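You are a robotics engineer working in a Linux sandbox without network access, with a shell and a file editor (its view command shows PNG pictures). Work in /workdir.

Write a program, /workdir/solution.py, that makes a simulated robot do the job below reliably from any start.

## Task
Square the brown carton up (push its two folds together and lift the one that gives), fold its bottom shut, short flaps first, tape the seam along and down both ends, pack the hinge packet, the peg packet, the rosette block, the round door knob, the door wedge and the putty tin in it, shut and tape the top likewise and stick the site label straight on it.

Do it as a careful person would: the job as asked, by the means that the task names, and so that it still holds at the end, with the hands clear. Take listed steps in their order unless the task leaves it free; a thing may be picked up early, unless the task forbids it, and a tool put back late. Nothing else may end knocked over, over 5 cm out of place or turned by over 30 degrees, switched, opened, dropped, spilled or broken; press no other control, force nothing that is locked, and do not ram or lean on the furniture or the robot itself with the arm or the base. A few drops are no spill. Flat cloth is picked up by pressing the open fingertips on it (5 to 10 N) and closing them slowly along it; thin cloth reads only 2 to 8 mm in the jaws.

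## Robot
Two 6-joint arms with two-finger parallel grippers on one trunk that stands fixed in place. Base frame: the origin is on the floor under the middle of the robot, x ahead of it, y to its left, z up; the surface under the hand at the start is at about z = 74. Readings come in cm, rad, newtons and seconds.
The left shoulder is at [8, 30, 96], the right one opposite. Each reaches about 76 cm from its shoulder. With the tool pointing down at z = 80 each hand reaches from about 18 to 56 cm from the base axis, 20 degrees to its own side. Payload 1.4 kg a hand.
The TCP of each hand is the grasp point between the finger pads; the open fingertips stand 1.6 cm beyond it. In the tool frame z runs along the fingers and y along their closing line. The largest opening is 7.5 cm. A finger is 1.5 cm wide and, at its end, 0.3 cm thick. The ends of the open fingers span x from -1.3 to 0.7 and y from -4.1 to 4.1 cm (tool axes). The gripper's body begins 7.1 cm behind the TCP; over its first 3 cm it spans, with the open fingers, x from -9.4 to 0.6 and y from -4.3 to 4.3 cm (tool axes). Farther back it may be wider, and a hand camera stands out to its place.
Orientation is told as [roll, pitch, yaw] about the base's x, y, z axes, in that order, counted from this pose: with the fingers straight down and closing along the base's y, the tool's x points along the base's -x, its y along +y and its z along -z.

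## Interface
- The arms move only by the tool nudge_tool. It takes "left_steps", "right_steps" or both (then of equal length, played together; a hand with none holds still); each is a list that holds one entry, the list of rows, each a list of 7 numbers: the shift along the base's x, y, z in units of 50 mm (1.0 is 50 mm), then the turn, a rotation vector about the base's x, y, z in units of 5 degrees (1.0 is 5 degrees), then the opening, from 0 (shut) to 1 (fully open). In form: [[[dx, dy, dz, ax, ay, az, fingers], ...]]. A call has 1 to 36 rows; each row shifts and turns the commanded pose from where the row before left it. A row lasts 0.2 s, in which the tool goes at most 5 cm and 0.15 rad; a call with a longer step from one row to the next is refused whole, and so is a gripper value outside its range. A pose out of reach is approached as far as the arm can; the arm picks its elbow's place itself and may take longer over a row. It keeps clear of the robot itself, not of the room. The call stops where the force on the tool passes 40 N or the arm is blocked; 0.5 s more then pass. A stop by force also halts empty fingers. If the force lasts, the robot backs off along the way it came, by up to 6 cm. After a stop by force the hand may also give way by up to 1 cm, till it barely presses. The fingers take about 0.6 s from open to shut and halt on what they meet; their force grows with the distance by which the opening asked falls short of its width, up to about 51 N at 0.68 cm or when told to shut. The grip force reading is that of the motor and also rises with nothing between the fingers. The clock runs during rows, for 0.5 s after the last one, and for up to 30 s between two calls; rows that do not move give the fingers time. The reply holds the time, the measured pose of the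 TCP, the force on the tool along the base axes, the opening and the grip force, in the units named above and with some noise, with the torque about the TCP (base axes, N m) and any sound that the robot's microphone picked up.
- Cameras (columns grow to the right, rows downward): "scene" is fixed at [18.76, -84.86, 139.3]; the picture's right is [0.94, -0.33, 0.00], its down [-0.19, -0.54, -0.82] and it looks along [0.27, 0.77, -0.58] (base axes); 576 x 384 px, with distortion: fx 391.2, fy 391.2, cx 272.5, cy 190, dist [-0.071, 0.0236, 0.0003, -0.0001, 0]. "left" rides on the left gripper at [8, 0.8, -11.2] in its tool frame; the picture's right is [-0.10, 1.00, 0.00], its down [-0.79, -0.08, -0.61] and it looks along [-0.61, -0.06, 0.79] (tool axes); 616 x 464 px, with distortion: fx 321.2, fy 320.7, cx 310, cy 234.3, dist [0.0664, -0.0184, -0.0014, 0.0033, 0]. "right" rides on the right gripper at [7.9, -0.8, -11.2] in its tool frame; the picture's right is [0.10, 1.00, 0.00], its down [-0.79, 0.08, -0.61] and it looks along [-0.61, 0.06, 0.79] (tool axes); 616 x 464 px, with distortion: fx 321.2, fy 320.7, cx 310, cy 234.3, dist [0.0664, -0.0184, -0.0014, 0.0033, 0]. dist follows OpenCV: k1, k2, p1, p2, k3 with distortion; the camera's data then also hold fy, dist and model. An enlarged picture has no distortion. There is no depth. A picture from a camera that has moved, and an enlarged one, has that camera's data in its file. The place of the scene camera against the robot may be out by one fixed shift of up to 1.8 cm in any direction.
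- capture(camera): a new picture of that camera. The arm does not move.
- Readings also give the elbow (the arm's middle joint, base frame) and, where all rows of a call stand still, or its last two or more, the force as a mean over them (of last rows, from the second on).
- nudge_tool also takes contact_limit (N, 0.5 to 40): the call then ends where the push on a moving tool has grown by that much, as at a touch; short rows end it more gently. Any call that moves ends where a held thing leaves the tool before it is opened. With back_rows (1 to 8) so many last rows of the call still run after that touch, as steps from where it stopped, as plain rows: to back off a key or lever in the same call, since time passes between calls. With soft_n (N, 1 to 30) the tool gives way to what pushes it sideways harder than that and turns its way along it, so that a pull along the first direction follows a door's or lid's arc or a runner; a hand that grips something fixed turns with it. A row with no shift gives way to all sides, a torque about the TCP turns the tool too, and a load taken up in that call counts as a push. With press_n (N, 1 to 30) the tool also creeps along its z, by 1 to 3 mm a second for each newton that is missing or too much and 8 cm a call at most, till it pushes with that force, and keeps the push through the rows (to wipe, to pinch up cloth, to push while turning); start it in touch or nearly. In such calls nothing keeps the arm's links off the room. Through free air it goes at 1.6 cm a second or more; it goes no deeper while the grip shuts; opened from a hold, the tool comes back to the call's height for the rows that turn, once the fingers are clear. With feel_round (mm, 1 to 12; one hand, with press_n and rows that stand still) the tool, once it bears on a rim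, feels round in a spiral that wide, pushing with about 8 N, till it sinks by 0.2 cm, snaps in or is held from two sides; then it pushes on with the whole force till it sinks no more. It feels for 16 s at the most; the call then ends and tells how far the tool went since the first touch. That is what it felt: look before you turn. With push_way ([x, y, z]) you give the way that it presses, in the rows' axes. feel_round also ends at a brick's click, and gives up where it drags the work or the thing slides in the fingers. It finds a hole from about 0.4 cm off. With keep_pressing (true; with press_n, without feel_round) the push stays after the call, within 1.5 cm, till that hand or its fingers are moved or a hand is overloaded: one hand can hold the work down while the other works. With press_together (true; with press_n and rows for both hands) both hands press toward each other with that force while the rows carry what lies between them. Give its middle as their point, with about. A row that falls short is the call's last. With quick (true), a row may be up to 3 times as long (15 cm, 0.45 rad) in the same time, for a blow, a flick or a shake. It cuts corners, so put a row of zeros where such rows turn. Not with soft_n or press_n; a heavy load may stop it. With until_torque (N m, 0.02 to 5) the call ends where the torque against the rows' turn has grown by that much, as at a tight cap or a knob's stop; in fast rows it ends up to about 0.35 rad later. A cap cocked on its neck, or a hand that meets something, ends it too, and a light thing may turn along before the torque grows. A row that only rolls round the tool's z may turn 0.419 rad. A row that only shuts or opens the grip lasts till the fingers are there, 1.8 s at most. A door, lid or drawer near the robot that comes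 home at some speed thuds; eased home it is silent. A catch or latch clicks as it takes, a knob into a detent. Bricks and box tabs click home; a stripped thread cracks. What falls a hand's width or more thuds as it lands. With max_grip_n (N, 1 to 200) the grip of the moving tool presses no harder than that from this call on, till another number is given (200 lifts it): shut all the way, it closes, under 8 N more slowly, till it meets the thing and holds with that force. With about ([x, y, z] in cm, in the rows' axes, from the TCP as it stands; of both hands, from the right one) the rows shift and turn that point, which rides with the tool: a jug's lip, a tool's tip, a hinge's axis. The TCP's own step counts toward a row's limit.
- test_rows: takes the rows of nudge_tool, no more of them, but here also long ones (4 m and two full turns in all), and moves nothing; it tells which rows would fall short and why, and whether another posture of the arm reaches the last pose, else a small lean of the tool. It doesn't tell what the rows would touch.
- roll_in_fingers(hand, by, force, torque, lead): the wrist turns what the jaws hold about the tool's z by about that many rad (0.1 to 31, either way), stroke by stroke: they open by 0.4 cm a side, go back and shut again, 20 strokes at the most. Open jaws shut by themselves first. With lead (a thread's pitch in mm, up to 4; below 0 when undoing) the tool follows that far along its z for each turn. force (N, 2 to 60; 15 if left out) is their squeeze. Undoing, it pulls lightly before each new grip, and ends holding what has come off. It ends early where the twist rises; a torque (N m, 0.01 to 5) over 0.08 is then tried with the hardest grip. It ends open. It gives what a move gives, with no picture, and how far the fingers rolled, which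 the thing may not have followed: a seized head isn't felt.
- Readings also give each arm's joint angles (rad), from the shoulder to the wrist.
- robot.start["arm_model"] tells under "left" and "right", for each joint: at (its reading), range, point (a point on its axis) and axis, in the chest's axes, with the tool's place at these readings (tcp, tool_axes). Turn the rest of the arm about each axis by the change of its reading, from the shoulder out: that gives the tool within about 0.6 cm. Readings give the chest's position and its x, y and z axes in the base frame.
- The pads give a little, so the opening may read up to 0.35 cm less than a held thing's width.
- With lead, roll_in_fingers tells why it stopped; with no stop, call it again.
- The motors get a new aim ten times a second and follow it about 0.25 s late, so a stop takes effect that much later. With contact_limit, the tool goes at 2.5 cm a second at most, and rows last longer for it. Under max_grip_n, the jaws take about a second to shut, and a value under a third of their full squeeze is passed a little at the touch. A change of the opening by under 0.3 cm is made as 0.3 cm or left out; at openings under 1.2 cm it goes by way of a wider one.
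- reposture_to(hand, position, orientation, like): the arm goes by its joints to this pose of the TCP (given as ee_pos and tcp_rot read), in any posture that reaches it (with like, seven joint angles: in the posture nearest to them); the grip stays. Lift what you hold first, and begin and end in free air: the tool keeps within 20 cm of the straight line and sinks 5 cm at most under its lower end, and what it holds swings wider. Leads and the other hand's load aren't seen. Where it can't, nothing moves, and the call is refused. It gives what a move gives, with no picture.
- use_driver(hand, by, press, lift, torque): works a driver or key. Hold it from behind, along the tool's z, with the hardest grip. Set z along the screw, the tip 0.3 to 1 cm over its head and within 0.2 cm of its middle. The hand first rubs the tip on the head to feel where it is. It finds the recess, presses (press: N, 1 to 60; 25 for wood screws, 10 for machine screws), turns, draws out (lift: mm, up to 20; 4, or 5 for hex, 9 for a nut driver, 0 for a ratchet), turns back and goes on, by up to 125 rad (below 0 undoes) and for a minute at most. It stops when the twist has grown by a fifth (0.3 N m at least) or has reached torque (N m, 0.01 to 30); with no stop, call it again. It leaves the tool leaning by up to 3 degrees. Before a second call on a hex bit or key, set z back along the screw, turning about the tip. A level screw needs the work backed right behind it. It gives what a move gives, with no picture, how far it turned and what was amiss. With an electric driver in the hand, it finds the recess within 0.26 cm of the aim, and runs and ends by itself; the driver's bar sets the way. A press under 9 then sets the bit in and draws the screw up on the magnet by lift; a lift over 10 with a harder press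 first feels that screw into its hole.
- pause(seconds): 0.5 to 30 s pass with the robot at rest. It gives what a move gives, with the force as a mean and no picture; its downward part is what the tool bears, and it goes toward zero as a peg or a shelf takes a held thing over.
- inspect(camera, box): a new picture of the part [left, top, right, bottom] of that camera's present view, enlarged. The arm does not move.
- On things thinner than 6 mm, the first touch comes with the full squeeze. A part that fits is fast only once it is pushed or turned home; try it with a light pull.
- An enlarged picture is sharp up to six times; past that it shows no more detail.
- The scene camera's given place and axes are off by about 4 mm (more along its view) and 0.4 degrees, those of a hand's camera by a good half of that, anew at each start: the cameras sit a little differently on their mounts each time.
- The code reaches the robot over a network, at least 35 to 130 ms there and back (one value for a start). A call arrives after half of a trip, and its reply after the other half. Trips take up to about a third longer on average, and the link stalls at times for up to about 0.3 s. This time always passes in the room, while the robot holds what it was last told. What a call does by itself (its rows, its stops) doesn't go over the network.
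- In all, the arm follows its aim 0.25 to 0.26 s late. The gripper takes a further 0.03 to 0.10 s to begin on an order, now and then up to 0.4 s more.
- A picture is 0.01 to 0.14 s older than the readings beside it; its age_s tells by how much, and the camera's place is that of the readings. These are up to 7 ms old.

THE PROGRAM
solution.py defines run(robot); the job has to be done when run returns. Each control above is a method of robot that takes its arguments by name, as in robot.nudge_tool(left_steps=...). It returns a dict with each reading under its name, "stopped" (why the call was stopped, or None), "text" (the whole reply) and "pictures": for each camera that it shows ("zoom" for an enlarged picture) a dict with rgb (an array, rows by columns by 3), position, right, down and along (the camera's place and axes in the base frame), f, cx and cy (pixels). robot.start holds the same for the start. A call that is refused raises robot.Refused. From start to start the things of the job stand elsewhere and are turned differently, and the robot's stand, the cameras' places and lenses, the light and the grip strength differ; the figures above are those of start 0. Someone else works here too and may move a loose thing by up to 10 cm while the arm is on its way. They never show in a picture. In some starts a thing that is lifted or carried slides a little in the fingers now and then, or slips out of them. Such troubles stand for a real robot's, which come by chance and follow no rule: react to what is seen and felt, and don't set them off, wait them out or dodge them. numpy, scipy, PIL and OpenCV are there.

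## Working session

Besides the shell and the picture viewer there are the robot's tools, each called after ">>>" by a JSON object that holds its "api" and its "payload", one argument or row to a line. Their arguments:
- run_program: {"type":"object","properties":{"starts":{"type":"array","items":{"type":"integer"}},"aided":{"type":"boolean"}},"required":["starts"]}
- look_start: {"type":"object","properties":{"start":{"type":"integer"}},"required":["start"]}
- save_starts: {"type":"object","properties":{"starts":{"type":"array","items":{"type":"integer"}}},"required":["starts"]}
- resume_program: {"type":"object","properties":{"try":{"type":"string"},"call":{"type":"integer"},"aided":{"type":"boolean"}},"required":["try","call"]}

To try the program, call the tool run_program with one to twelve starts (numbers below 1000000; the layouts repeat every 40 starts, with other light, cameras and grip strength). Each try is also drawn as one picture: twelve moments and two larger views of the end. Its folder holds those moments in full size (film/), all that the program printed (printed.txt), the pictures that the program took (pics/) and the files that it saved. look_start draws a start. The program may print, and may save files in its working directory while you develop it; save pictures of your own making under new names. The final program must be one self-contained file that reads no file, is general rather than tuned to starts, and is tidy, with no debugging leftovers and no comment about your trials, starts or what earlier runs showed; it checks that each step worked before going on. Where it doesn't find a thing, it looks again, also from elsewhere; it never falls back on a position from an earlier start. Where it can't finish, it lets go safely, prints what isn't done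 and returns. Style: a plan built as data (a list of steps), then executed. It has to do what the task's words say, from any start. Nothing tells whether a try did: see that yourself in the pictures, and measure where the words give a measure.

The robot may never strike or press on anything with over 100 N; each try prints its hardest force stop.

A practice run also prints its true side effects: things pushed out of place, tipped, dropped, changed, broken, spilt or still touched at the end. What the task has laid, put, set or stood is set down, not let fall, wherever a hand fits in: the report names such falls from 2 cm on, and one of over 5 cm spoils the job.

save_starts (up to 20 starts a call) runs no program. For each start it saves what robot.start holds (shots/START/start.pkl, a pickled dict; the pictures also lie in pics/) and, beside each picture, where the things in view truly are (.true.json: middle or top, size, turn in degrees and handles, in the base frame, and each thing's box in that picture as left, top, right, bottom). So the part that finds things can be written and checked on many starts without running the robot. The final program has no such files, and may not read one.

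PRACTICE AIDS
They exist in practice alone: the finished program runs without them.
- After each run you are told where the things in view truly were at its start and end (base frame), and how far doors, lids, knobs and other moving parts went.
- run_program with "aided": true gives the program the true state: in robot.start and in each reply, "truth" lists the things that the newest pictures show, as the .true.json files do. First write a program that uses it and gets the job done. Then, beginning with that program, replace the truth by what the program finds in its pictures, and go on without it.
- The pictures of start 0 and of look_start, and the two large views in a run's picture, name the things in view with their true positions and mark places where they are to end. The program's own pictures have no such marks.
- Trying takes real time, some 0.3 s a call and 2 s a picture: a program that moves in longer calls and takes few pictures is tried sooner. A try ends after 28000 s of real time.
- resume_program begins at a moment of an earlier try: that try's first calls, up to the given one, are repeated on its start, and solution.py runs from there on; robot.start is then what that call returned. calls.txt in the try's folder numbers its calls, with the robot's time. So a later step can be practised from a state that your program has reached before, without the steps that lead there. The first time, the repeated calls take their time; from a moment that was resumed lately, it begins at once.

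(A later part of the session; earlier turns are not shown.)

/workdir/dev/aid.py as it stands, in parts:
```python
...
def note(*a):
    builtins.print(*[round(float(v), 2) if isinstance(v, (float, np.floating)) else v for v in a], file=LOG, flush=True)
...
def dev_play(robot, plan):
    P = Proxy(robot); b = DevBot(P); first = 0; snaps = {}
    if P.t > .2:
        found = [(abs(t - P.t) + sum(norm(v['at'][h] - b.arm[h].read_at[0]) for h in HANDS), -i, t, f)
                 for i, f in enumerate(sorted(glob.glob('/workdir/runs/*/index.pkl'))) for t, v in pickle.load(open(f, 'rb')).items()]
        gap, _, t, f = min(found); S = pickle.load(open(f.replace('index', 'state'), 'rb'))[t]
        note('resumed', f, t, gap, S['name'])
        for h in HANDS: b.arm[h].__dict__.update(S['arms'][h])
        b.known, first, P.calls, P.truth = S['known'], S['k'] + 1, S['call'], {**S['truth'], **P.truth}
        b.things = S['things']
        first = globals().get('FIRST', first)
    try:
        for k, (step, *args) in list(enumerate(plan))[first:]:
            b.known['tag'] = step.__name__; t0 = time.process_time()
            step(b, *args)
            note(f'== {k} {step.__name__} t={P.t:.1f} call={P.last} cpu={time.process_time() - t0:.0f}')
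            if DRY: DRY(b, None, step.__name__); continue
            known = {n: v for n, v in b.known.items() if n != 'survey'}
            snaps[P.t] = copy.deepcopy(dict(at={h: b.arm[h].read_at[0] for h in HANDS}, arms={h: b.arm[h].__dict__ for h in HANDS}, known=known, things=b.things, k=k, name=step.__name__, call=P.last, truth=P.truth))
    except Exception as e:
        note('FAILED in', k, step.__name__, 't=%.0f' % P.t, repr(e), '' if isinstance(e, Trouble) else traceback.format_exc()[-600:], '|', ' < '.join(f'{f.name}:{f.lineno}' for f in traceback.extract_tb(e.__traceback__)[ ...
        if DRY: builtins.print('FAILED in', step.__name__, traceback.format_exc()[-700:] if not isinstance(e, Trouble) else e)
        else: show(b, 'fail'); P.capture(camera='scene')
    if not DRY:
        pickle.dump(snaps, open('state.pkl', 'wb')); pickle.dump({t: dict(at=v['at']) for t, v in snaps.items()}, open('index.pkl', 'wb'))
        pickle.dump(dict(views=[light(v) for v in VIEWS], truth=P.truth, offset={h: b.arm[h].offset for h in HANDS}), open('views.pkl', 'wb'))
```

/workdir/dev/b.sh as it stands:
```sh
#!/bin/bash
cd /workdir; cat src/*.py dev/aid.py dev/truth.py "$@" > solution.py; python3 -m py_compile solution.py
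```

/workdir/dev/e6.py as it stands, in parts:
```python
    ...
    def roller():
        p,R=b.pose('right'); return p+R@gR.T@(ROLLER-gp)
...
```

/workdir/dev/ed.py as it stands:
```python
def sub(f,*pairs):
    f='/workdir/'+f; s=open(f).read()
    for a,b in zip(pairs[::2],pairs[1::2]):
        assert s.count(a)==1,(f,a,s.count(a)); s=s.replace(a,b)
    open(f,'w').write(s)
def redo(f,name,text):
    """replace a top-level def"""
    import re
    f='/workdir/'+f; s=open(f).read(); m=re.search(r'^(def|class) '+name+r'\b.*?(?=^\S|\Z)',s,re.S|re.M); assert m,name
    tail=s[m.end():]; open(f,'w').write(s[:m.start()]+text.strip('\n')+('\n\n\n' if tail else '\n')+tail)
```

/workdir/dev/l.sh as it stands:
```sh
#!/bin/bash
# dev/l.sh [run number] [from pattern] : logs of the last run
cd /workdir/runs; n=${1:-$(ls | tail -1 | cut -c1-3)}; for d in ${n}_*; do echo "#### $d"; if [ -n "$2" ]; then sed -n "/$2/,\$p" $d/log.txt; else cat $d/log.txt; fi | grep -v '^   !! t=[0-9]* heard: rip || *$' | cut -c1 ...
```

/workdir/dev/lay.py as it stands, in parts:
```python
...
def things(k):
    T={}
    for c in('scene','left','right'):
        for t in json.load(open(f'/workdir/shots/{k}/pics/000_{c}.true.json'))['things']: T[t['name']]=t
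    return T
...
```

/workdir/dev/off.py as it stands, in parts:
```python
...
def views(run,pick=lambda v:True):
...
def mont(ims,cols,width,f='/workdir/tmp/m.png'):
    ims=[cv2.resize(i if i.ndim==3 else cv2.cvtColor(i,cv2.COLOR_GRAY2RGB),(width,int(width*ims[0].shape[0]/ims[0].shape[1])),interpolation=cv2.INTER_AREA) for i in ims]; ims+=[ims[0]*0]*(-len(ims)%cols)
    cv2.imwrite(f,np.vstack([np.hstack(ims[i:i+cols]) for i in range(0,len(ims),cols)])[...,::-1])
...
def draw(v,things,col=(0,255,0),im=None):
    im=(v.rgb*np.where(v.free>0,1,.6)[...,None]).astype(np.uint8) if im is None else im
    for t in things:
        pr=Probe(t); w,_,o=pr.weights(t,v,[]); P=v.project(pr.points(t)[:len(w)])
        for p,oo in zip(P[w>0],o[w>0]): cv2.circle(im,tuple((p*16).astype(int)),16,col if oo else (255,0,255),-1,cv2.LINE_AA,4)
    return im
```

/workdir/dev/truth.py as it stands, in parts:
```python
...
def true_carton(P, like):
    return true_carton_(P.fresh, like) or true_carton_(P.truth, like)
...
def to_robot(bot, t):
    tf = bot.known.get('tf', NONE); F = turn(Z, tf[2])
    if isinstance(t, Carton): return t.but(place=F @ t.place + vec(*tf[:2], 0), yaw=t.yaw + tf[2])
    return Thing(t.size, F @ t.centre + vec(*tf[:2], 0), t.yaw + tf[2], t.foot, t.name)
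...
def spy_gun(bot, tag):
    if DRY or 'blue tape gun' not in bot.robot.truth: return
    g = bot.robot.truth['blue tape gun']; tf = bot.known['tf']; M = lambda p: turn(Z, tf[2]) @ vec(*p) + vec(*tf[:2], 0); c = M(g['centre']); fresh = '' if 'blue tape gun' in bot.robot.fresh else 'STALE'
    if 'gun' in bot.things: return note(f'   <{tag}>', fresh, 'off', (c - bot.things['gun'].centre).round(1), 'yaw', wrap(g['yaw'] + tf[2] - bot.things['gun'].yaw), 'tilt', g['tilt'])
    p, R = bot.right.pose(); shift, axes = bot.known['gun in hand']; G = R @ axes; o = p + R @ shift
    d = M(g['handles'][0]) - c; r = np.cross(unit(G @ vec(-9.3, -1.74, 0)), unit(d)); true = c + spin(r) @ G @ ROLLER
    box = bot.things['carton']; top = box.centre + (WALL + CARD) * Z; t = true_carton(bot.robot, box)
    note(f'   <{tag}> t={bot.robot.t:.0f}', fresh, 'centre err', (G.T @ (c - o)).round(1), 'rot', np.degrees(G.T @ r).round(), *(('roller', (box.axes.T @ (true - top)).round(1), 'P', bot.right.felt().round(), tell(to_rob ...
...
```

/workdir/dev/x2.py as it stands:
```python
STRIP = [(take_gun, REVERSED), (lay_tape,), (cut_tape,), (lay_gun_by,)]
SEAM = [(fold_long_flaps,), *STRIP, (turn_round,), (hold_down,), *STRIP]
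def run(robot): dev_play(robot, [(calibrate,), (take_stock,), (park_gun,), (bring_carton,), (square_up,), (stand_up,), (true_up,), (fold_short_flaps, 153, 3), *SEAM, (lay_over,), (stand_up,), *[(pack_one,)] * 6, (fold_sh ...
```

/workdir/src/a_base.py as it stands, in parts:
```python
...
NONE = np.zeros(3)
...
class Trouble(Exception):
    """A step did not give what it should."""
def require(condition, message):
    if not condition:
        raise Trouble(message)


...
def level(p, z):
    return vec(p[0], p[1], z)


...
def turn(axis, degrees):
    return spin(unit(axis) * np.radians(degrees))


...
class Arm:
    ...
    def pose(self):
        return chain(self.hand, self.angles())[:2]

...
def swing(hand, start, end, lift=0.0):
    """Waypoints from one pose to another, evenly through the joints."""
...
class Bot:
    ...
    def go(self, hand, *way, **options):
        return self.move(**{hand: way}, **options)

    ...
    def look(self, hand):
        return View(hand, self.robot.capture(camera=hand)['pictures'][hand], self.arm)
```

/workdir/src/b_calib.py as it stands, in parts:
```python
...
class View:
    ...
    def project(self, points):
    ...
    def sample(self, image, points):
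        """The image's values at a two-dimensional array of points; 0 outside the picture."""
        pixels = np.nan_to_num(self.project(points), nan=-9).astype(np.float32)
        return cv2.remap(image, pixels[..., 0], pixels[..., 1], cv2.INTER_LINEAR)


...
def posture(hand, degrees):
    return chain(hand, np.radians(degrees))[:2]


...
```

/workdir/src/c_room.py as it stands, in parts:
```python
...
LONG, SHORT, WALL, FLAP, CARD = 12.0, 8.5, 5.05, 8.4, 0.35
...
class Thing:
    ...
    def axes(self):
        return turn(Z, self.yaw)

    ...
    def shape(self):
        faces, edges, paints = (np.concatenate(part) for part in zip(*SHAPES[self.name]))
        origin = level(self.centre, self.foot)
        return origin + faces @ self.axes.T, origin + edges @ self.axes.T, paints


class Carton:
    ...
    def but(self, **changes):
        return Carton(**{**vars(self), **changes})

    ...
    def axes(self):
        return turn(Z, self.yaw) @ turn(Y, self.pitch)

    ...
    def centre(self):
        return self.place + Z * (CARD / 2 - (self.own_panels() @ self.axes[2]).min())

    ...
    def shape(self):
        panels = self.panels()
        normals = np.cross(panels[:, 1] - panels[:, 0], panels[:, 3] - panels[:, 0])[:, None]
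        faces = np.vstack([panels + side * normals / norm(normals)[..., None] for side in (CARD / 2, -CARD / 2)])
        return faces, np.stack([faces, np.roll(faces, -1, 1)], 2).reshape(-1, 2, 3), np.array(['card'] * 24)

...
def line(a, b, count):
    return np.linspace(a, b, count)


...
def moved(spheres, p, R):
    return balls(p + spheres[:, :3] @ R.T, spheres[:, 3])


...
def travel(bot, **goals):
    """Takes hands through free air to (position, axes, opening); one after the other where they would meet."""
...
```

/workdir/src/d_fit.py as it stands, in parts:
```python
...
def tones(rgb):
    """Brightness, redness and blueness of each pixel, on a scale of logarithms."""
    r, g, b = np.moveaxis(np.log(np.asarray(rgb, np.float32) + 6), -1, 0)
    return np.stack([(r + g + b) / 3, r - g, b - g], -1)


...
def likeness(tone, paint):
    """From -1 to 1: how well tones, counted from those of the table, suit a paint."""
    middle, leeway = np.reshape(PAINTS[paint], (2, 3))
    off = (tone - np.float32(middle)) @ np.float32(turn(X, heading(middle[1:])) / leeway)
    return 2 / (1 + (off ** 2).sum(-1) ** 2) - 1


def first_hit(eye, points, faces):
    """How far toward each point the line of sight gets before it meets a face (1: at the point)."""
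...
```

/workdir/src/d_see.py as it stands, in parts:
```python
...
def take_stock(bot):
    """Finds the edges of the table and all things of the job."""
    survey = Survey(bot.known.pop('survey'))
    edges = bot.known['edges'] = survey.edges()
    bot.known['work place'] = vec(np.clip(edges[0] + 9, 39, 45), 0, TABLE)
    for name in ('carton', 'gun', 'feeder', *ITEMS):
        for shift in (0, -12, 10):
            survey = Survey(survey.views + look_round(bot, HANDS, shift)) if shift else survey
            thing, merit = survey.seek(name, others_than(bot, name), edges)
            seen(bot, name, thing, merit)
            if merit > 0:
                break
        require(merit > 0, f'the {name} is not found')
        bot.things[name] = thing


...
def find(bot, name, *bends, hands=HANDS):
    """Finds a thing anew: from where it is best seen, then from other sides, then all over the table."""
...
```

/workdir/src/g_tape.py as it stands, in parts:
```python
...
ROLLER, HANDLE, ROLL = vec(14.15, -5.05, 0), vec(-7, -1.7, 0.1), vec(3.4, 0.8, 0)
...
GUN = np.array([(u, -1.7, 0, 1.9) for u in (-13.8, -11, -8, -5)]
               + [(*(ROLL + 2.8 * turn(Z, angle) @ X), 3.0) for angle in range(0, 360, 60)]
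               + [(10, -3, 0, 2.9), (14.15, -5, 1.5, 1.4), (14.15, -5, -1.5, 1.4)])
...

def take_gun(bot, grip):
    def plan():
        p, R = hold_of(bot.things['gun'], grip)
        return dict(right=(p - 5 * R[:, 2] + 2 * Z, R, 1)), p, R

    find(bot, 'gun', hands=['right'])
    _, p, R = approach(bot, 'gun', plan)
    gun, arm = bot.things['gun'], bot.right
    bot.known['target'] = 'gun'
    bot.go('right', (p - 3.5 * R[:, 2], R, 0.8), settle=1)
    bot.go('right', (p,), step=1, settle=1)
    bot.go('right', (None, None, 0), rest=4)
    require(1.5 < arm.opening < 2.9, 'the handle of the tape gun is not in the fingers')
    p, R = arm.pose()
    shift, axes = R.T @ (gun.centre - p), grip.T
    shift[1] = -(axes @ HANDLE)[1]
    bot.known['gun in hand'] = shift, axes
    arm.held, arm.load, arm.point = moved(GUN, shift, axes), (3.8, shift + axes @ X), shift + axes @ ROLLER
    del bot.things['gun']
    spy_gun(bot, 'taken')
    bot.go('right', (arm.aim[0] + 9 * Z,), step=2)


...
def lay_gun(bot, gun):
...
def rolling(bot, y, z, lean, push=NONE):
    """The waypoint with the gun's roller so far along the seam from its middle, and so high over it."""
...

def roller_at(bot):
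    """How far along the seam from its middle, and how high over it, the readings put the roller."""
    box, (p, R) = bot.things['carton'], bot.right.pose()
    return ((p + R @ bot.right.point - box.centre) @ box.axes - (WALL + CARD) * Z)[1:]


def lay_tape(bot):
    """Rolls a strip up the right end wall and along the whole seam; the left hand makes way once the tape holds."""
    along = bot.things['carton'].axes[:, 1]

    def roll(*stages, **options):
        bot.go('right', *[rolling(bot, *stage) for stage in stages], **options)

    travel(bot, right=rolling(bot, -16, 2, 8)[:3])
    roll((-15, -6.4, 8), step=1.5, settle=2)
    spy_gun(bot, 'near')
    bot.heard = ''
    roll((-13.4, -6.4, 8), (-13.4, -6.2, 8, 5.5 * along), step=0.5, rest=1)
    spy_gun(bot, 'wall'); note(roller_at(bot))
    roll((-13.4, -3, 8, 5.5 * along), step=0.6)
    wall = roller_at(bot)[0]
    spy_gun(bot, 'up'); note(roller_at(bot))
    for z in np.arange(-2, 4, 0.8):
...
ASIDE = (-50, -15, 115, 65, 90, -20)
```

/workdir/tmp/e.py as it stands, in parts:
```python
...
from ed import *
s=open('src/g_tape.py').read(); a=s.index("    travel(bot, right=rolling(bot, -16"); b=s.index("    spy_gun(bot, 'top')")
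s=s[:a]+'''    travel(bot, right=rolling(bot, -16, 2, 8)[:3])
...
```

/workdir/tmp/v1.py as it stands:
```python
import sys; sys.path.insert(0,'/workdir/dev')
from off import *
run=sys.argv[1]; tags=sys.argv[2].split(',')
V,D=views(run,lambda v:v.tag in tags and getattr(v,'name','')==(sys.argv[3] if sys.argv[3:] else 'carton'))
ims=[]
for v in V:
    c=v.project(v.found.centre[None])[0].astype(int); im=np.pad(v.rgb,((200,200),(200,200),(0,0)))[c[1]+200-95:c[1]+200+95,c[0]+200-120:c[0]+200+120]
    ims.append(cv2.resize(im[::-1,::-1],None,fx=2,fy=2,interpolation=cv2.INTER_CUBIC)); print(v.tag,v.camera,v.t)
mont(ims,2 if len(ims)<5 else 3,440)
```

View /workdir/tmp/m.png

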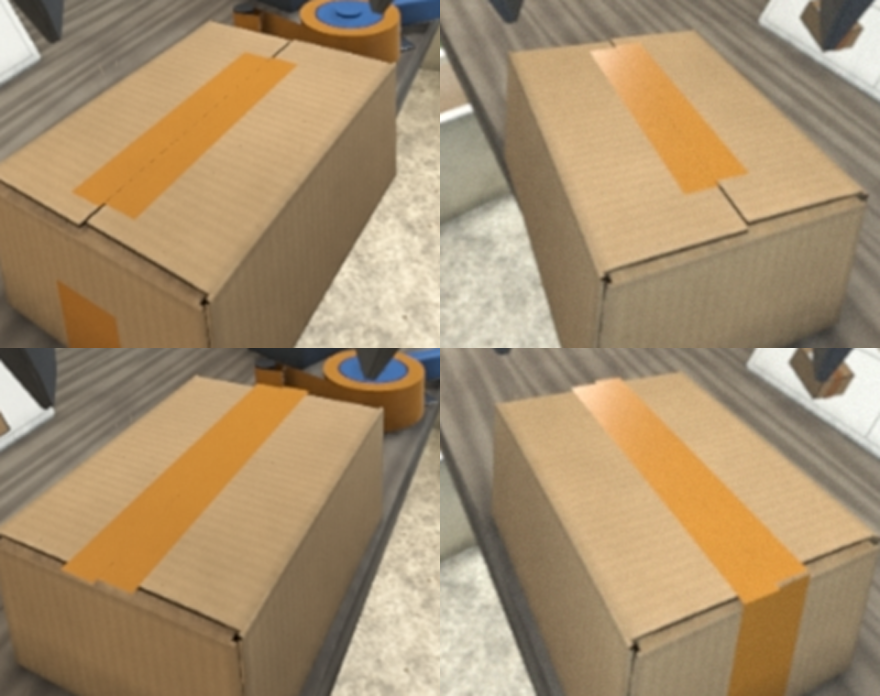

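```bash
cd /workdir; for r in 076_start0 077_start1 080_start1; do echo "## $r"; grep -E "<(near|up|top)>.*centre|heard|== .*(lay_tape|take_gun)" runs/$r/log.txt | sed 's/ skew=.*//; s/centre err.*roller/r/; s/ || //; s/   !! //; s/heard: //' | cut -c1-90 | tr '\n' '|'; echo; done; python3 tmp/v1.py 077_start1 lay_gun_by; cp tmp/m.png tmp/m1.png; python3 tmp/v1.py 080_start1 lay_gun_by; python3 -c "
import cv2,numpy as np
a,b=[cv2.resize(cv2.imread('/workdir/tmp/'+f),None,fx=.7,fy=.7) for f in('m1.png','m.png')]; cv2.imwrite('/workdir/tmp/m.png',np.hstack([a,b]))"
```

```text
## 076_start0
   <near> t=306  r [  0.2 -14.5  -4.4] P [ 2.  0. -2.] xy=[37.8 -5.3] yaw=0|t=308 rip|t=316 rip, rip, rip|   <top> t=316  r [-0.3 -1.2  0.9] P [ 0.  1. -7.] xy=[37.8 -5.3] yaw=0|t=330 rip, rip, rip|t=338 snap|   <near> t=425  r [ -0.  -14.8  -4.6] P [ 2.  1. -2.] xy=[40.2 -4.7] yaw=3|t=428 rip|t=435 rip, rip, rip, rip|   <top> t=435  r [-0.4 -1.4  0.9] P [-0.  1. -7.] xy=[40.3 -4.7] yaw=3|t=448 rip, rip, rip|
## 077_start1
== 9 take_gun t=293.7 call=130 cpu=3|   <near> t=304  r [  0.6 -14.9  -4. ] P [ 4.  1. -4.] xy=[41.  -4.2] yaw=-0|t=306 rip|t=313 rip, rip, rip|   <top> t=313  r [ 0.  -1.7  0.6] P [-0.  1. -6.] xy=[41.  -4.2] yaw=-0|t=326 rip, rip|== 10 lay_tape t=325.6 call=138 cpu=0|t=332 snap|== 15 take_gun t=427.6 call=184 cpu=3|   <near> t=437  r [  0.6 -14.8  -4.4] P [ 2.  1. -1.] xy=[43.5 -5. ] yaw=4|t=440 rip|t=447 rip, rip, rip, rip|   <top> t=447  r [-0.  -1.6  0.8] P [ 0.  1. -7.] xy=[43.7 -4.9] yaw=4|t=459 rip, rip|== 16 lay_tape t=458.6 call=192 cpu=0|t=481 snap|
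## 080_start1
== 23 take_gun t=666.4 call=276 cpu=2|   <near> t=676  r [  0.4 -14.8  -4.5] P [ 4.  1. -3.] xy=[41.4 -4.9] yaw=-1|t=678 rip|t=680 rip|   <up> t=680  r [ 1.2 -8.3  3.9] P [ 2.  2. -1.] xy=[41.4 -4.9] yaw=-1|t=686 rip, rip, rip|   <top> t=686  r [-0.3 -1.3  0.8] P [ 3.  1. -8.] xy=[41.4 -4.9] yaw=-1|t=698 rip, rip|== 24 lay_tape t=698.2 call=285 cpu=0|t=706 snap|== 29 take_gun t=788.6 call=329 cpu=1|   <near> t=798  r [  0.3 -14.4  -4.5] P [ 0. -0.  1.] xy=[43.9 -4.7] yaw=2|t=800 rip|t=802 rip|   <up> t=802  r [ 0.4 -7.5  3.5] P [-3. -2.  3.] xy=[43.9 -4.7] yaw=2|t=808 rip, rip|   <top> t=808  r [-0.3 -1.   0.8] P [ 2.  1. -8.] xy=[43.9 -4.7] yaw=2|t=821 rip, rip|== 30 lay_tape t=820.9 call=338 cpu=0|t=829 snap|
lay_gun_by left 359.4
lay_gun_by right 359.4
lay_gun_by left 508.9
lay_gun_by right 508.9
lay_gun_by left 734.6
lay_gun_by right 734.6
lay_gun_by left 857.9
lay_gun_by right 857.9
```

View /workdir/tmp/m.png

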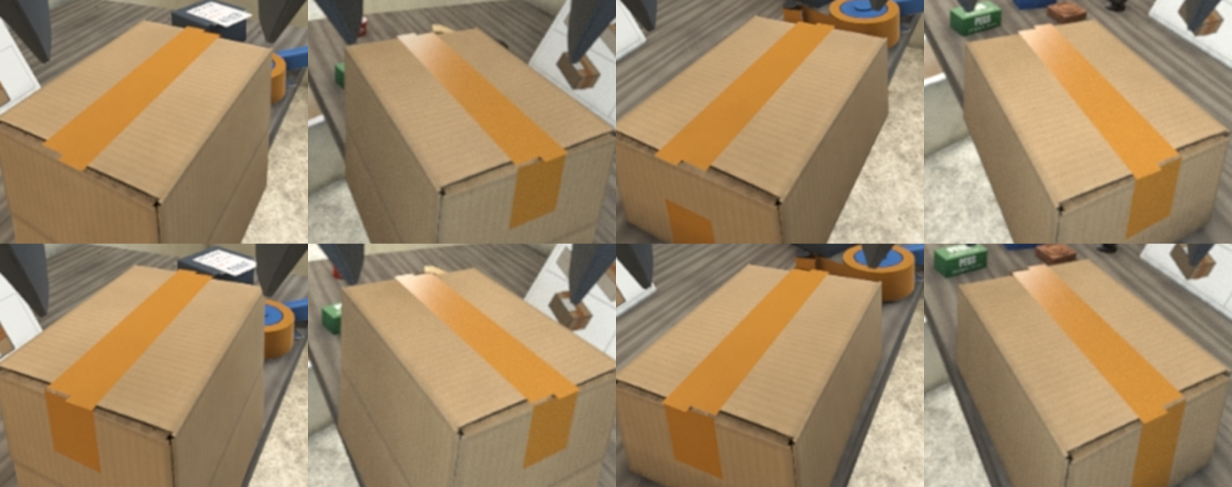

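```bash
cd /workdir; head -3 runs/080_start1/log.txt | cut -c1-150; head -2 runs/079_start1/log.txt | cut -c1-150;  head -2 runs/078_start1/log.txt | cut -c1-150; sed -i 's/c\[1\]+200-95:c\[1\]+200+95,c\[0\]+200-120:c\[0\]+200+120/c[1]+200-125:c[1]+200+115,c[0]+200-140:c[0]+200+140/; s/mont(ims,2 if len(ims)<5 else 3,440)/mont(ims,4,300)/' tmp/v1.py; python3 tmp/v1.py 080_start1 lay_over,stand_up,fold_short_flaps,lay_gun_by | tr '\n' ' '
```

```text
resumed /workdir/runs/077_start1/index.pkl 508.9 0.71 lay_gun_by
   <nip> t=518 xy=[43.2 -4.8] yaw=5 skew=-2 up=[96 95 91 78] lo=[ 0 -1  0  0] op 0.0 0.0
[nip] t=518 l p=[35.2  8.  87.6] dp=[ 0.3 -0.5  0.5] dR=[-1. -1. -0.] P=[-1.4 -4.7  2.2] op=0.0 q=[ 29   2 158 -45  77  18] lag=[ 2  1 -2 -4 -4  2]
resumed /workdir/runs/077_start1/index.pkl 508.9 0.71 lay_gun_by
   <clasp> t=518 xy=[43.4 -4.8] yaw=6 skew=-2 up=[96 95 90 78] lo=[ 0 -1  0  0] op 7.45 7.49
resumed /workdir/runs/077_start1/index.pkl 508.9 0.71 lay_gun_by
   <clasp> t=520 xy=[43.3 -4.9] yaw=5 skew=-2 up=[96 95 90 78] lo=[ 0 -1  0  0] op 7.45 7.49
lay_over left 532.7 lay_over right 532.7 stand_up left 560.4 stand_up right 560.4 fold_short_flaps left 607.4 fold_short_flaps right 607.4 lay_gun_by left 734.6 lay_gun_by right 734.6 lay_gun_by left 857.9 lay_gun_by right 857.9 
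```

View /workdir/tmp/m.png

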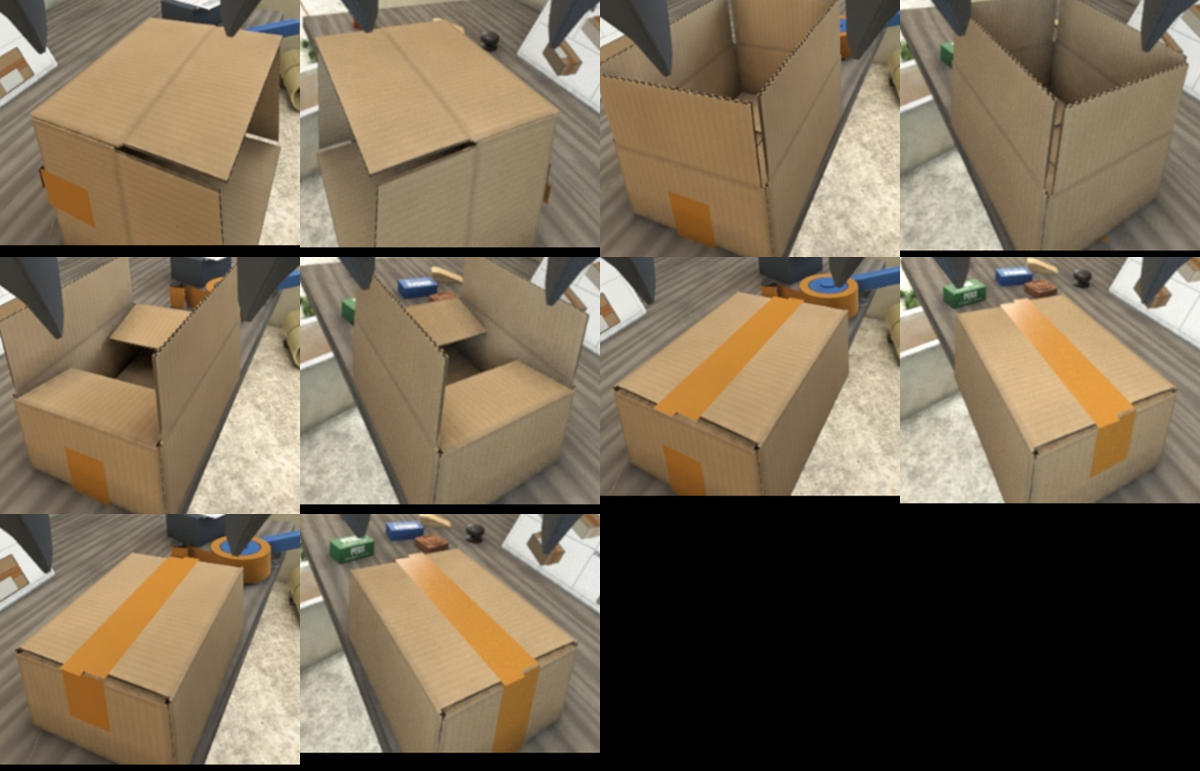

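```bash
cd /workdir; python3 - <<'E'
import sys; sys.path.insert(0,'dev')
from ed import *
sub('dev/truth.py',"box = bot.things['carton']; top = box.centre + (WALL + CARD) * Z; t = true_carton(bot.robot, box)","t = true_carton(bot.robot, bot.things['carton']); box = to_robot(bot, t[0]); top = level(box.centre, bot.things['carton'].centre[2]) + (WALL + CARD) * Z")
E
cat > dev/x3.py <<'E'
FIRST=0
def probe(bot):
    box=bot.things['carton']; along=box.axes[:,1]
    travel(bot, right=rolling(bot, -16, 2, 8)[:3])
    for dx,f,yaw,lean in [(2.5,5.5,0,8),(1.2,5.5,0,8),(0.2,5.5,0,8),(-4.5,5.5,0,8),(-3.5,5.5,0,8),(-2.6,5.5,0,8),(-1,2.5,0,8),(-1,4,0,8),(-1,5.5,9,8),(-1,5.5,-9,8),(-1,5.5,0,8),(-1,7,0,15)]:
        bot.things['carton']=box.but(place=box.place+dx*X+turn(Z,yaw)@Y*12.3-Y*12.3, yaw=box.yaw+yaw)
        roll=lambda *st,**k: bot.go('right',*[rolling(bot,*s) for s in st],**k)
        roll((-15,-6.4,lean),step=1.5,settle=1); bot.heard=''
        roll((-13.4,-6.4,lean),(-13.4,-6.2,lean,f*along),step=.5,rest=1); spy_gun(bot,'a')
        roll((-13.4,-3.8,lean,f*along),step=.6); spy_gun(bot,'b'); note('CASE',dx,f,yaw,lean,bot.heard); bot.heard=''
        roll((-13.4,-3.8,lean),(-15.5,-3.8,lean),(-15.5,-6.4,lean),step=1); note('CASE back',bot.heard)
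    bot.things['carton']=box
def run(robot): dev_play(robot,[(probe,)])
E
dev/b.sh dev/x3.py
```

```text
(no output)
```

>>> {"api": "resume_program", "payload": {
  "try": "081_start1",
  "call": 396,
  "aided": true
}}

```text
start 1: the program ran to its end; ended at 998 s after 60 calls; force stops 0; side effects: site carton back top is still touched; site carton front top is still touched; site tape gun is still touched; picture: runs/083_start1/film.png
truly, at the start (base frame, cm): brown carton middle [51.4, 7.5, 74.2], turned -82.0 degrees; hinge packet middle [55.8, 35.1, 75.4], turned 174.0 degrees; brown carton inside top [47.0, 6.9, 82.8], turned -82.0 degrees; peg packet middle [41.8, 29.2, 75.7], turned 12.0 degrees; rosette block middle [58.8, 25.9, 75.2], turned -161.0 degrees; round door knob middle [71.4, 27.9, 75.9], turned -109.0 degrees; door wedge middle [66.3, 39.3, 75.5], turned -24.0 degrees; putty tin middle [47.2, 49.9, 75.7], turned 116.0 degrees; site label middle [51.7, -48.6, 81.5], turned -111.0 degrees; brown carton front bottom flap middle [42.1, 6.2, 74.2], turned to 0.0 degrees (shut 90.0, open 0.0); brown carton back bottom flap middle [44.5, -10.6, 75.2], turned to 0.0 degrees (shut 90.0, open 0.0); brown carton left bottom flap middle [42.0, 9.8, 74.9], turned to 0.0 degrees (shut 90.0, open 0.0); brown carton right bottom flap middle [45.4, -14.0, 74.5], turned to -0.0 degrees (shut 90.0, open 0.0); brown carton back wall middle [53.8, -9.3, 75.2], turned to 178.0 degrees (shut 90.0, open 0.0); brown carton left wall middle [50.9, 11.0, 74.9], turned to 2.0 degrees (shut 90.0, open 0.0); brown carton front top flap middle [60.7, 8.8, 74.2], turned to 0.0 degrees (shut 90.0, open 0.0)
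truly, at the end (base frame, cm): brown carton middle [32.9, -5.4, 79.2], turned 84.0 degrees; site label middle [51.7, -48.6, 81.5], turned -111.0 degrees; brown carton right top flap middle [42.5, 1.7, 83.6], turned to 93.8 degrees (shut 90.0, open 0.0); brown carton right wall middle [42.9, 6.0, 79.2], turned to 88.6 degrees (shut 90.0, open 0.0); blue tape gun middle [38.8, -30.5, 90.2], turned 86.0 degrees; brown carton back top flap middle [45.9, -6.3, 84.5], turned to 87.7 degrees (shut 90.0, open 0.0); brown carton front top flap middle [37.2, -5.8, 84.3], turned to 90.3 degrees (shut 90.0, open 0.0); brown carton back wall middle [50.2, -6.8, 79.2], turned to 91.4 degrees (shut 90.0, open 0.0); brown carton left top flap middle [40.7, -13.9, 83.9], turned to 90.3 degrees (shut 90.0, open 0.0); brown carton left wall middle [40.3, -18.2, 79.2], turned to 88.6 degrees (shut 90.0, open 0.0); label feeder middle [54.2, -49.6, 77.7], turned -111.0 degrees; carton leaflet middle [84.9, 0.9, 87.3], turned -90.0 degrees
truly, parts that move: brown carton front bottom flap turns from 90 (shut) to 0 (open) degrees: 0 at the start, 0 to 0 on the way, 0 at the end; brown carton back bottom flap turns from 90 (shut) to 0 (open) degrees: 0 at the start, 0 to 0 on the way, 0 at the end; brown carton left bottom flap turns from 90 (shut) to 0 (open) degrees: 0 at the start, 0 to 0 on the way, 0 at the end; brown carton right bottom flap turns from 90 (shut) to 0 (open) degrees: -0 at the start, -0 to -0 on the way, -0 at the end; brown carton back wall turns from 90 (shut) to 0 (open) degrees: 178 at the start, 91.3 to 178 on the way, 91.4 at the end; brown carton left wall turns from 90 (shut) to 0 (open) degrees: 2 at the start, 2 to 88.7 on the way, 88.6 at the end; brown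 carton front top flap turns from 90 (shut) to 0 (open) degrees: 0 at the start, 0 to 90.3 on the way, 90.3 at the end; brown carton right top flap turns from 90 (shut) to 0 (open) degrees: 93.8 at the start, 93.8 to 93.8 on the way, 93.8 at the end
```

```bash
cd /workdir; W=400 dev/l.sh | grep -v '!!' | sed 's/ skew=.*//; s/t=.*roller//; s/xy=.*yaw/yaw/' | tr '\n' ' ' | sed 's/<a>/\n/g' | tr -s ' '| cut -c1-170
```

```text
#### 083_start1 resumed /workdir/runs/081_start1/index.pkl 891.3 1.34 take_gun 
 [ 3.4 -13.5 -5.1] P [ 5. 6. -3.] yaw=-5 <b> [ 3.3 -13.5 -2.7] P [ 3. 6. -2.] yaw=-5 CASE 2.5 5.5 0 8 CASE back 
 [ 1.4 -13.4 -5.6] P [ 6. 7. -5.] yaw=-5 <b> [ 1.4 -13.4 -3.4] P [ 4. 6. -3.] yaw=-5 CASE 1.2 5.5 0 8 heard: rip CASE back heard: snap 
 [ 0.5 -13.4 -5.6] P [ 6. 6. -5.] yaw=-5 <b> [ 0.7 -13.4 -3.4] P [ 1. 5. -0.] yaw=-5 CASE 0.2 5.5 0 8 heard: rip CASE back heard: snap 
 [ -4.9 -13.8 -6.8] P [-3. 2. 5.] yaw=-5 <b> [ -4.8 -13.8 -4.5] P [-4. 2. 6.] yaw=-5 CASE -4.5 5.5 0 8 CASE back 
 [ -2.2 -13.5 -5.3] P [ 5. 6. -3.] yaw=-5 <b> [ -2. -13.7 -2.8] P [1. 4. 0.] yaw=-5 CASE -3.5 5.5 0 8 CASE back 
 [ -0.7 -13.4 -4.7] P [ 3. 5. -2.] yaw=-5 <b> [ -0.7 -13.4 -2.2] P [-1. 4. 1.] yaw=-5 CASE -2.6 5.5 0 8 heard: ripheard: rip CASE back heard: snap 
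 [ 0.8 -13.5 -4.7] P [ 5. 3. -3.] yaw=-5 <b> [ 1. -13.4 -1.9] P [ 2. 2. -1.] yaw=-5 CASE -1 2.5 0 8 heard: rip CASE back 
 [ 0.2 -13.6 -5.2] P [ 9. 6. -7.] yaw=-5 <b> [ 0.4 -13.4 -2.6] P [ 5. 4. -3.] yaw=-5 CASE -1 4 0 8 CASE back 
 [ 0.4 -13.8 -5.5] P [ 5. 7. -4.] yaw=-5 <b> [ 0.3 -13.8 -3. ] P [ 5. 7. -4.] yaw=-5 CASE -1 5.5 9 8 heard: snap, ripheard: rip CASE back heard: snap 
 [ -0.7 -13.7 -6.3] P [ 3. 5. -1.] yaw=-5 <b> [ -0.6 -13.7 -3.9] P [0. 4. 1.] yaw=-5 CASE -1 5.5 -9 8 heard: ripheard: snap, rip CASE back heard: snap 
 [ -0.1 -13.6 -5.4] P [ 9. 7. -7.] yaw=-5 <b> [ 0.2 -13.6 -3.2] P [ 1. 5. -0.] yaw=-5 CASE -1 5.5 0 8 heard: ripheard: snap, rip CASE back heard: snap 
 [ -0.3 -13.5 -5.7] P [ 6. 9. -5.] yaw=-5 <b> [ -0.2 -13.5 -3.4] P [ 5. 8. -3.] yaw=-5 CASE -1 7 0 15 heard: ripheard: snap, rip CASE back heard: snap == 0 probe t=998.2 
```

```bash
cd /workdir
cat > dev/x3.py <<'E'
FIRST=0
def probe(bot):
    box=bot.things['carton']; along=box.axes[:,1]
    travel(bot, right=rolling(bot, -16, 2, 8)[:3])
    for st in ((-15,1.5,8),(-15,0,8),(-15,-1.5,8)):
        bot.go('right',rolling(bot,*st),settle=1); spy_gun(bot,'a'); v=bot.look('left'); v.found=box; v.name='carton'; v.roller=bot.right.pose()[0]+bot.right.pose()[1]@bot.right.point; v.gun=(bot.right.pose(),bot.known['gun in hand'])
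    bot.robot.capture(camera='scene')
def run(robot): dev_play(robot,[(probe,)])
E
dev/b.sh dev/x3.py
```

```text
(no output)
```

>>> {"api": "resume_program", "payload": {
  "try": "081_start1",
  "call": 396,
  "aided": true
}}

```text
start 1: the program ran to its end; ended at 906 s after 11 calls; force stops 0; side effects: site carton back top is still touched; site carton front top is still touched; site tape gun is still touched; picture: runs/084_start1/film.png
truly, at the start (base frame, cm): brown carton middle [51.4, 7.5, 74.2], turned -82.0 degrees; hinge packet middle [55.8, 35.1, 75.4], turned 174.0 degrees; brown carton inside top [47.0, 6.9, 82.8], turned -82.0 degrees; peg packet middle [41.8, 29.2, 75.7], turned 12.0 degrees; rosette block middle [58.8, 25.9, 75.2], turned -161.0 degrees; round door knob middle [71.4, 27.9, 75.9], turned -109.0 degrees; door wedge middle [66.3, 39.3, 75.5], turned -24.0 degrees; putty tin middle [47.2, 49.9, 75.7], turned 116.0 degrees; site label middle [51.7, -48.6, 81.5], turned -111.0 degrees; brown carton front bottom flap middle [42.1, 6.2, 74.2], turned to 0.0 degrees (shut 90.0, open 0.0); brown carton back bottom flap middle [44.5, -10.6, 75.2], turned to 0.0 degrees (shut 90.0, open 0.0); brown carton left bottom flap middle [42.0, 9.8, 74.9], turned to 0.0 degrees (shut 90.0, open 0.0); brown carton right bottom flap middle [45.4, -14.0, 74.5], turned to -0.0 degrees (shut 90.0, open 0.0); brown carton back wall middle [53.8, -9.3, 75.2], turned to 178.0 degrees (shut 90.0, open 0.0); brown carton left wall middle [50.9, 11.0, 74.9], turned to 2.0 degrees (shut 90.0, open 0.0); brown carton front top flap middle [60.7, 8.8, 74.2], turned to 0.0 degrees (shut 90.0, open 0.0)
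truly, at the end (base frame, cm): brown carton middle [32.9, -5.4, 79.2], turned 84.0 degrees; site label middle [51.7, -48.6, 81.5], turned -111.0 degrees; brown carton right top flap middle [42.5, 1.7, 83.6], turned to 93.8 degrees (shut 90.0, open 0.0); brown carton right wall middle [42.9, 6.0, 79.2], turned to 88.7 degrees (shut 90.0, open 0.0); blue tape gun middle [40.1, -28.8, 97.1], turned 77.0 degrees; brown carton back top flap middle [45.9, -6.4, 84.5], turned to 87.4 degrees (shut 90.0, open 0.0); brown carton front top flap middle [37.2, -5.8, 84.3], turned to 90.3 degrees (shut 90.0, open 0.0); brown carton back wall middle [50.2, -6.8, 79.2], turned to 91.3 degrees (shut 90.0, open 0.0); brown carton left top flap middle [40.7, -13.9, 83.9], turned to 90.3 degrees (shut 90.0, open 0.0); brown carton left wall middle [40.3, -18.2, 79.2], turned to 88.7 degrees (shut 90.0, open 0.0); label feeder middle [54.2, -49.6, 77.7], turned -111.0 degrees; carton leaflet middle [84.9, 0.9, 87.3], turned -90.0 degrees
truly, parts that move: brown carton front bottom flap turns from 90 (shut) to 0 (open) degrees: 0 at the start, 0 to 0 on the way, 0 at the end; brown carton back bottom flap turns from 90 (shut) to 0 (open) degrees: 0 at the start, 0 to 0 on the way, 0 at the end; brown carton left bottom flap turns from 90 (shut) to 0 (open) degrees: 0 at the start, 0 to 0 on the way, 0 at the end; brown carton right bottom flap turns from 90 (shut) to 0 (open) degrees: -0 at the start, -0 to -0 on the way, -0 at the end; brown carton back wall turns from 90 (shut) to 0 (open) degrees: 178 at the start, 91.3 to 178 on the way, 91.3 at the end; brown carton left wall turns from 90 (shut) to 0 (open) degrees: 2 at the start, 2 to 88.7 on the way, 88.7 at the end; brown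 carton front top flap turns from 90 (shut) to 0 (open) degrees: 0 at the start, 0 to 90.3 on the way, 90.3 at the end; brown carton right top flap turns from 90 (shut) to 0 (open) degrees: 93.8 at the start, 93.8 to 93.8 on the way, 93.8 at the end
```

```bash
cd /workdir; W=400 dev/l.sh | sed 's/ skew=.*//; s/t=.*roller//'; cat > tmp/v2.py <<'E'
import sys; sys.path.insert(0,'/workdir/dev')
from off import *
V,D=views('084_start1'); ims=[]
for v in V[:1]+V[2:]:
    im=draw(v,[v.found]); p=v.project(v.roller[None])[0]; cv2.circle(im,tuple(p.astype(int)),3,(255,0,0),1); ims+=[im[::-1,::-1]]
mont(ims,2,616)
E
python3 tmp/v2.py
```

```text
#### 084_start1
resumed /workdir/runs/081_start1/index.pkl 891.3 1.34 take_gun
   <a>  [  0.8 -15.8   2.2] P [ 2.  1. -2.] xy=[41.7 -5.4] yaw=-5
   <a>  [  0.9 -15.7   0.9] P [0. 0. 0.] xy=[41.7 -5.4] yaw=-5
   <a>  [  0.9 -15.7  -0.8] P [-0. -0.  1.] xy=[41.7 -5.4] yaw=-5
== 0 probe t=905.2 call=405 cpu=0
```

View /workdir/tmp/m.png

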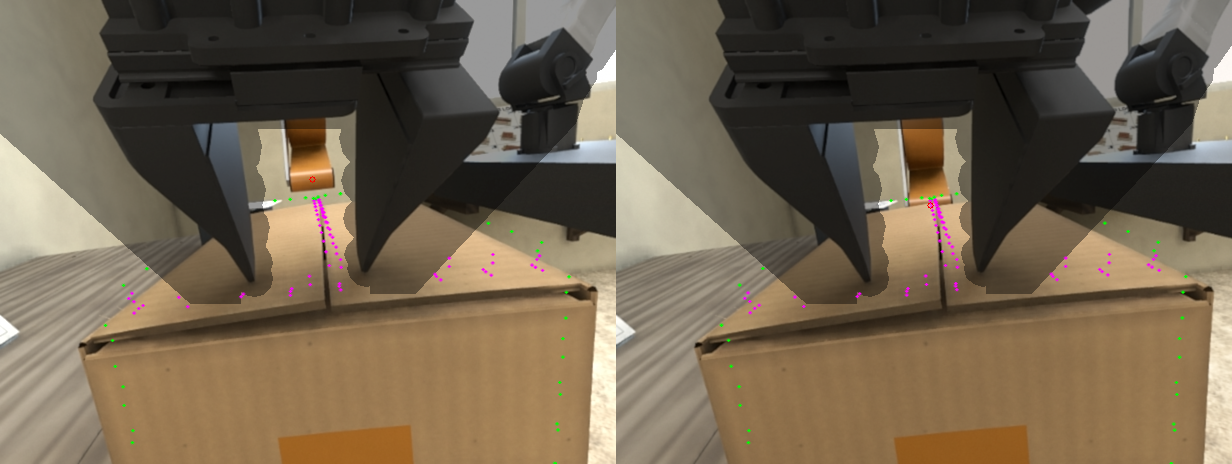

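```bash
cd /workdir; sed -n 60,80p src/b_calib.py; python3 - <<'E'
import sys; sys.path.insert(0,'dev')
from ed import *
sub('src/g_tape.py',"""    bot.known['gun in hand'] = shift, axes
    arm.held, arm.load, arm.point = moved(GUN, shift, axes), (3.8, shift + axes @ X), shift + axes @ ROLLER
""","    hold_gun(bot, shift, axes)\n","def take_gun(bot, grip):",'''def hold_gun(bot, shift, axes):
    arm, bot.known['gun in hand'] = bot.right, (shift, axes)
    arm.held, arm.load, arm.point = moved(GUN, shift, axes), (4.2, shift + axes @ X), shift + axes @ ROLLER


def take_gun(bot, grip):''')
redo('src/g_tape.py','roller_at','''
def roller_at(bot):
    """How far beside the seam, along it from its middle and over it the readings put the roller."""
    box, (p, R) = bot.things['carton'], bot.right.pose()
    return (p + R @ bot.right.point - box.centre) @ box.axes - (WALL + CARD) * Z


def sight_roller(bot):
    """The left camera sees the roller between its fingers; that tells how the gun has shifted in the other hand."""
    view, (p, R), (shift, axes) = bot.look('left'), bot.right.pose(), bot.known['gun in hand']
    steps = np.arange(-60, 61) / 10
    grid = p + R @ (bot.right.point + steps[:, None, None] * axes[:, 0] + steps[:, None] * axes[:, 2])
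    like = likeness(tones(view.sample(view.rgb, grid)) - view.table, 'orange').astype(np.float32)
    roller = np.pad(np.ones((25, 47), np.float32), ((0, 8), (8, 8)), constant_values=-1)
    match = cv2.matchTemplate(like, roller, cv2.TM_CCORR) / roller.size
    row, column = np.unravel_index(match.argmax(), match.shape)
    lower, aside = steps[row + 12], steps[column + 31]
    note('   sight', match.max(), lower, aside); spy_gun(bot, 'sight'); note(roller_at(bot))
    if match.max() > 0.4:
        F = turn(axes[:, 1], -np.degrees(aside / (ROLLER - HANDLE)[0]))
        hold_gun(bot, F @ shift + lower * axes[:, 0], F @ axes)
''')
redo('src/g_tape.py','lay_tape','''
def start_tape(bot, aside):
    """Rolls up the right end wall, over the edge and on to the middle of the seam. True if the tape has stuck."""
    across, along, _ = bot.things['carton'].axes.T

    def roll(*stages, **options):
        ways = [rolling(bot, *stage) for stage in stages]
        bot.go('right', *[(p + (aside + drift) * across, *rest) for p, *rest in ways], **options)
        spy_gun(bot, 'roll'); note(roller_at(bot))
        return roller_at(bot) - aside * X

    drift, bot.heard = 0.0, ''
    roll((-15, -6.4, 8), step=1.5, settle=2)
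    drift -= 0.6 * roll((-13.4, -6.4, 8), (-13.4, -6.2, 8, 6 * along), step=0.5, rest=1)[0]
    x, wall, _ = roll((-13.4, -3, 8, 6 * along), step=0.6)
    for height in np.arange(-2, 4, 0.8) if 'rip' in bot.heard else ():
        drift -= 0.4 * x
        x, y, z = roll((-13.4, height, 8, 5.5 * along), step=0.4)
        if y > wall + 1.8:
            drift = 0.0
            roll((y + 0.5, z - 0.3, 6, 1.5 * along - 3 * Z), (y + 1.5, 1.2, 3, 1.5 * along - 8 * Z), step=0.5)
            bot.heard = ''
            if abs(roll((-1, 1.2, 0, along - 8 * Z), step=0.8)[1] + 1) < 3 and 'rip' in bot.heard:
                return True
            break
    _, y, z = roller_at(bot)
    roll((y, z, 5), (y - 2, z + 0.5, 5), (y - 2.5, 4, 5), (-16, 4, 8), step=1)
    return False


def lay_tape(bot):
    """Rolls a strip up the right end wall and along the whole seam; the left hand makes way once the tape holds."""
    along = bot.things['carton'].axes[:, 1]
    travel(bot, right=rolling(bot, -16, 4, 8)[:3])
    for aside in (0, 0, -1.5, 1.5):
        bot.go('right', rolling(bot, -15.5, 3.2, 8), settle=1)
        require(bot.right.opening > 1.5, 'the tape gun has slipped from the fingers')
        sight_roller(bot)
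        if start_tape(bot, aside):
            break
    else:
        raise Trouble('the tape does not stick')
    p, R = bot.left.aim
    bot.go('left', (None, None, None, NONE), (p + 3 * Z,), step=1)
    bot.go('left', (p + 5 * Z + 10 * along,), *swing('left', (p + 5 * Z + 10 * along, R), posture('left', ASIDE), 3), step=4.5)
    stages = (10.5, 1.2, 5, along - 8 * Z), (11.7, 1.2, 8, along - 6 * Z), (13, 1.4, 10)
    bot.go('right', *[rolling(bot, *stage) for stage in stages], step=1)
    spy_gun(bot, 'end')
''')
redo('src/g_tape.py','lay_gun_by','''
def taped(bot, views, points, across):
    """The share of the points on the carton at which some picture shows tape, which is less blue than the card beside it."""
    found = np.zeros(len(points), bool)
    for view in views:
        spots = np.array([points + aside * across for aside in (-6, -0.4, 0.4, 6)])
        shown = (view.sample(view.free, spots) > 250).all(0)
        shown &= first_hit(view.eye, points, bot.things['carton'].shape()[0]) > 0.985
        blue = tones(view.sample(view.rgb, spots))[..., 2]
        found |= shown & (blue[[1, 2]].max(0) < blue[[0, 3]].mean(0) - 0.15)
        note('   tape', view.camera, np.where(shown, (blue[[1, 2]].max(0) - blue[[0, 3]].mean(0)) * 100, 99).round().astype(int))
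    return found.mean()


def lay_gun_by(bot):
    """Lays the gun down and looks whether the strip runs up the right end and along the seam."""
    lay_gun(bot, bot.known['parking place'])
    bot.things['carton'] = bot.things['carton'].but(upper=[90] * 4)
    box = find(bot, 'carton')
    views, (across, along, _) = bot.known['last views'], box.axes.T
    top = box.centre + (WALL + CARD) * Z
    end = top - (LONG + CARD) * along
    require(taped(bot, views, line(end - Z, end - 4 * Z, 6), across) > 0.8, 'the tape is not down the end of the carton')
    require(taped(bot, views, line(end + along, top + 9 * along, 20), across) > 0.9, 'the tape is not along the seam')
''')
sub('src/d_see.py',"        bot.things[name] = thing\n    return merit > 0","        bot.things[name], bot.known['last views'] = thing, views\n    return merit > 0")
sub('dev/aid.py',"if n != 'survey'}","if n not in ('survey', 'last views')}")
E
dev/b.sh dev/x2.py
```

```text
    def project(self, points):
        d = (np.asarray(points, float) - self.eye) @ self.axes
        depth = np.where(d[..., 2] > 0.5, d[..., 2], np.nan)
        x, y = d[..., 0] / depth, d[..., 1] / depth
        k1, k2, p1, p2, _ = self.distortion
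        r = np.where(x * x + y * y < 2.0, x * x + y * y, np.nan)
        gain = 1 + r * (k1 + r * k2)
        x, y = x * gain + 2 * p1 * x * y + p2 * (r + 2 * x * x), y * gain + p1 * (r + 2 * y * y) + 2 * p2 * x * y
        return np.stack([self.lens[0, 0] * x + self.lens[0, 2], self.lens[1, 1] * y + self.lens[1, 2]], -1)

    def sample(self, image, points):
        """The image's values at a two-dimensional array of points; 0 outside the picture."""
        pixels = np.nan_to_num(self.project(points), nan=-9).astype(np.float32)
        return cv2.remap(image, pixels[..., 0], pixels[..., 1], cv2.INTER_LINEAR)


def sheet(xs, ys, z):
    """A level grid of points; rows run along x."""
    return np.stack(np.broadcast_arrays(xs[:, None], ys[None, :], float(z)), -1)
```

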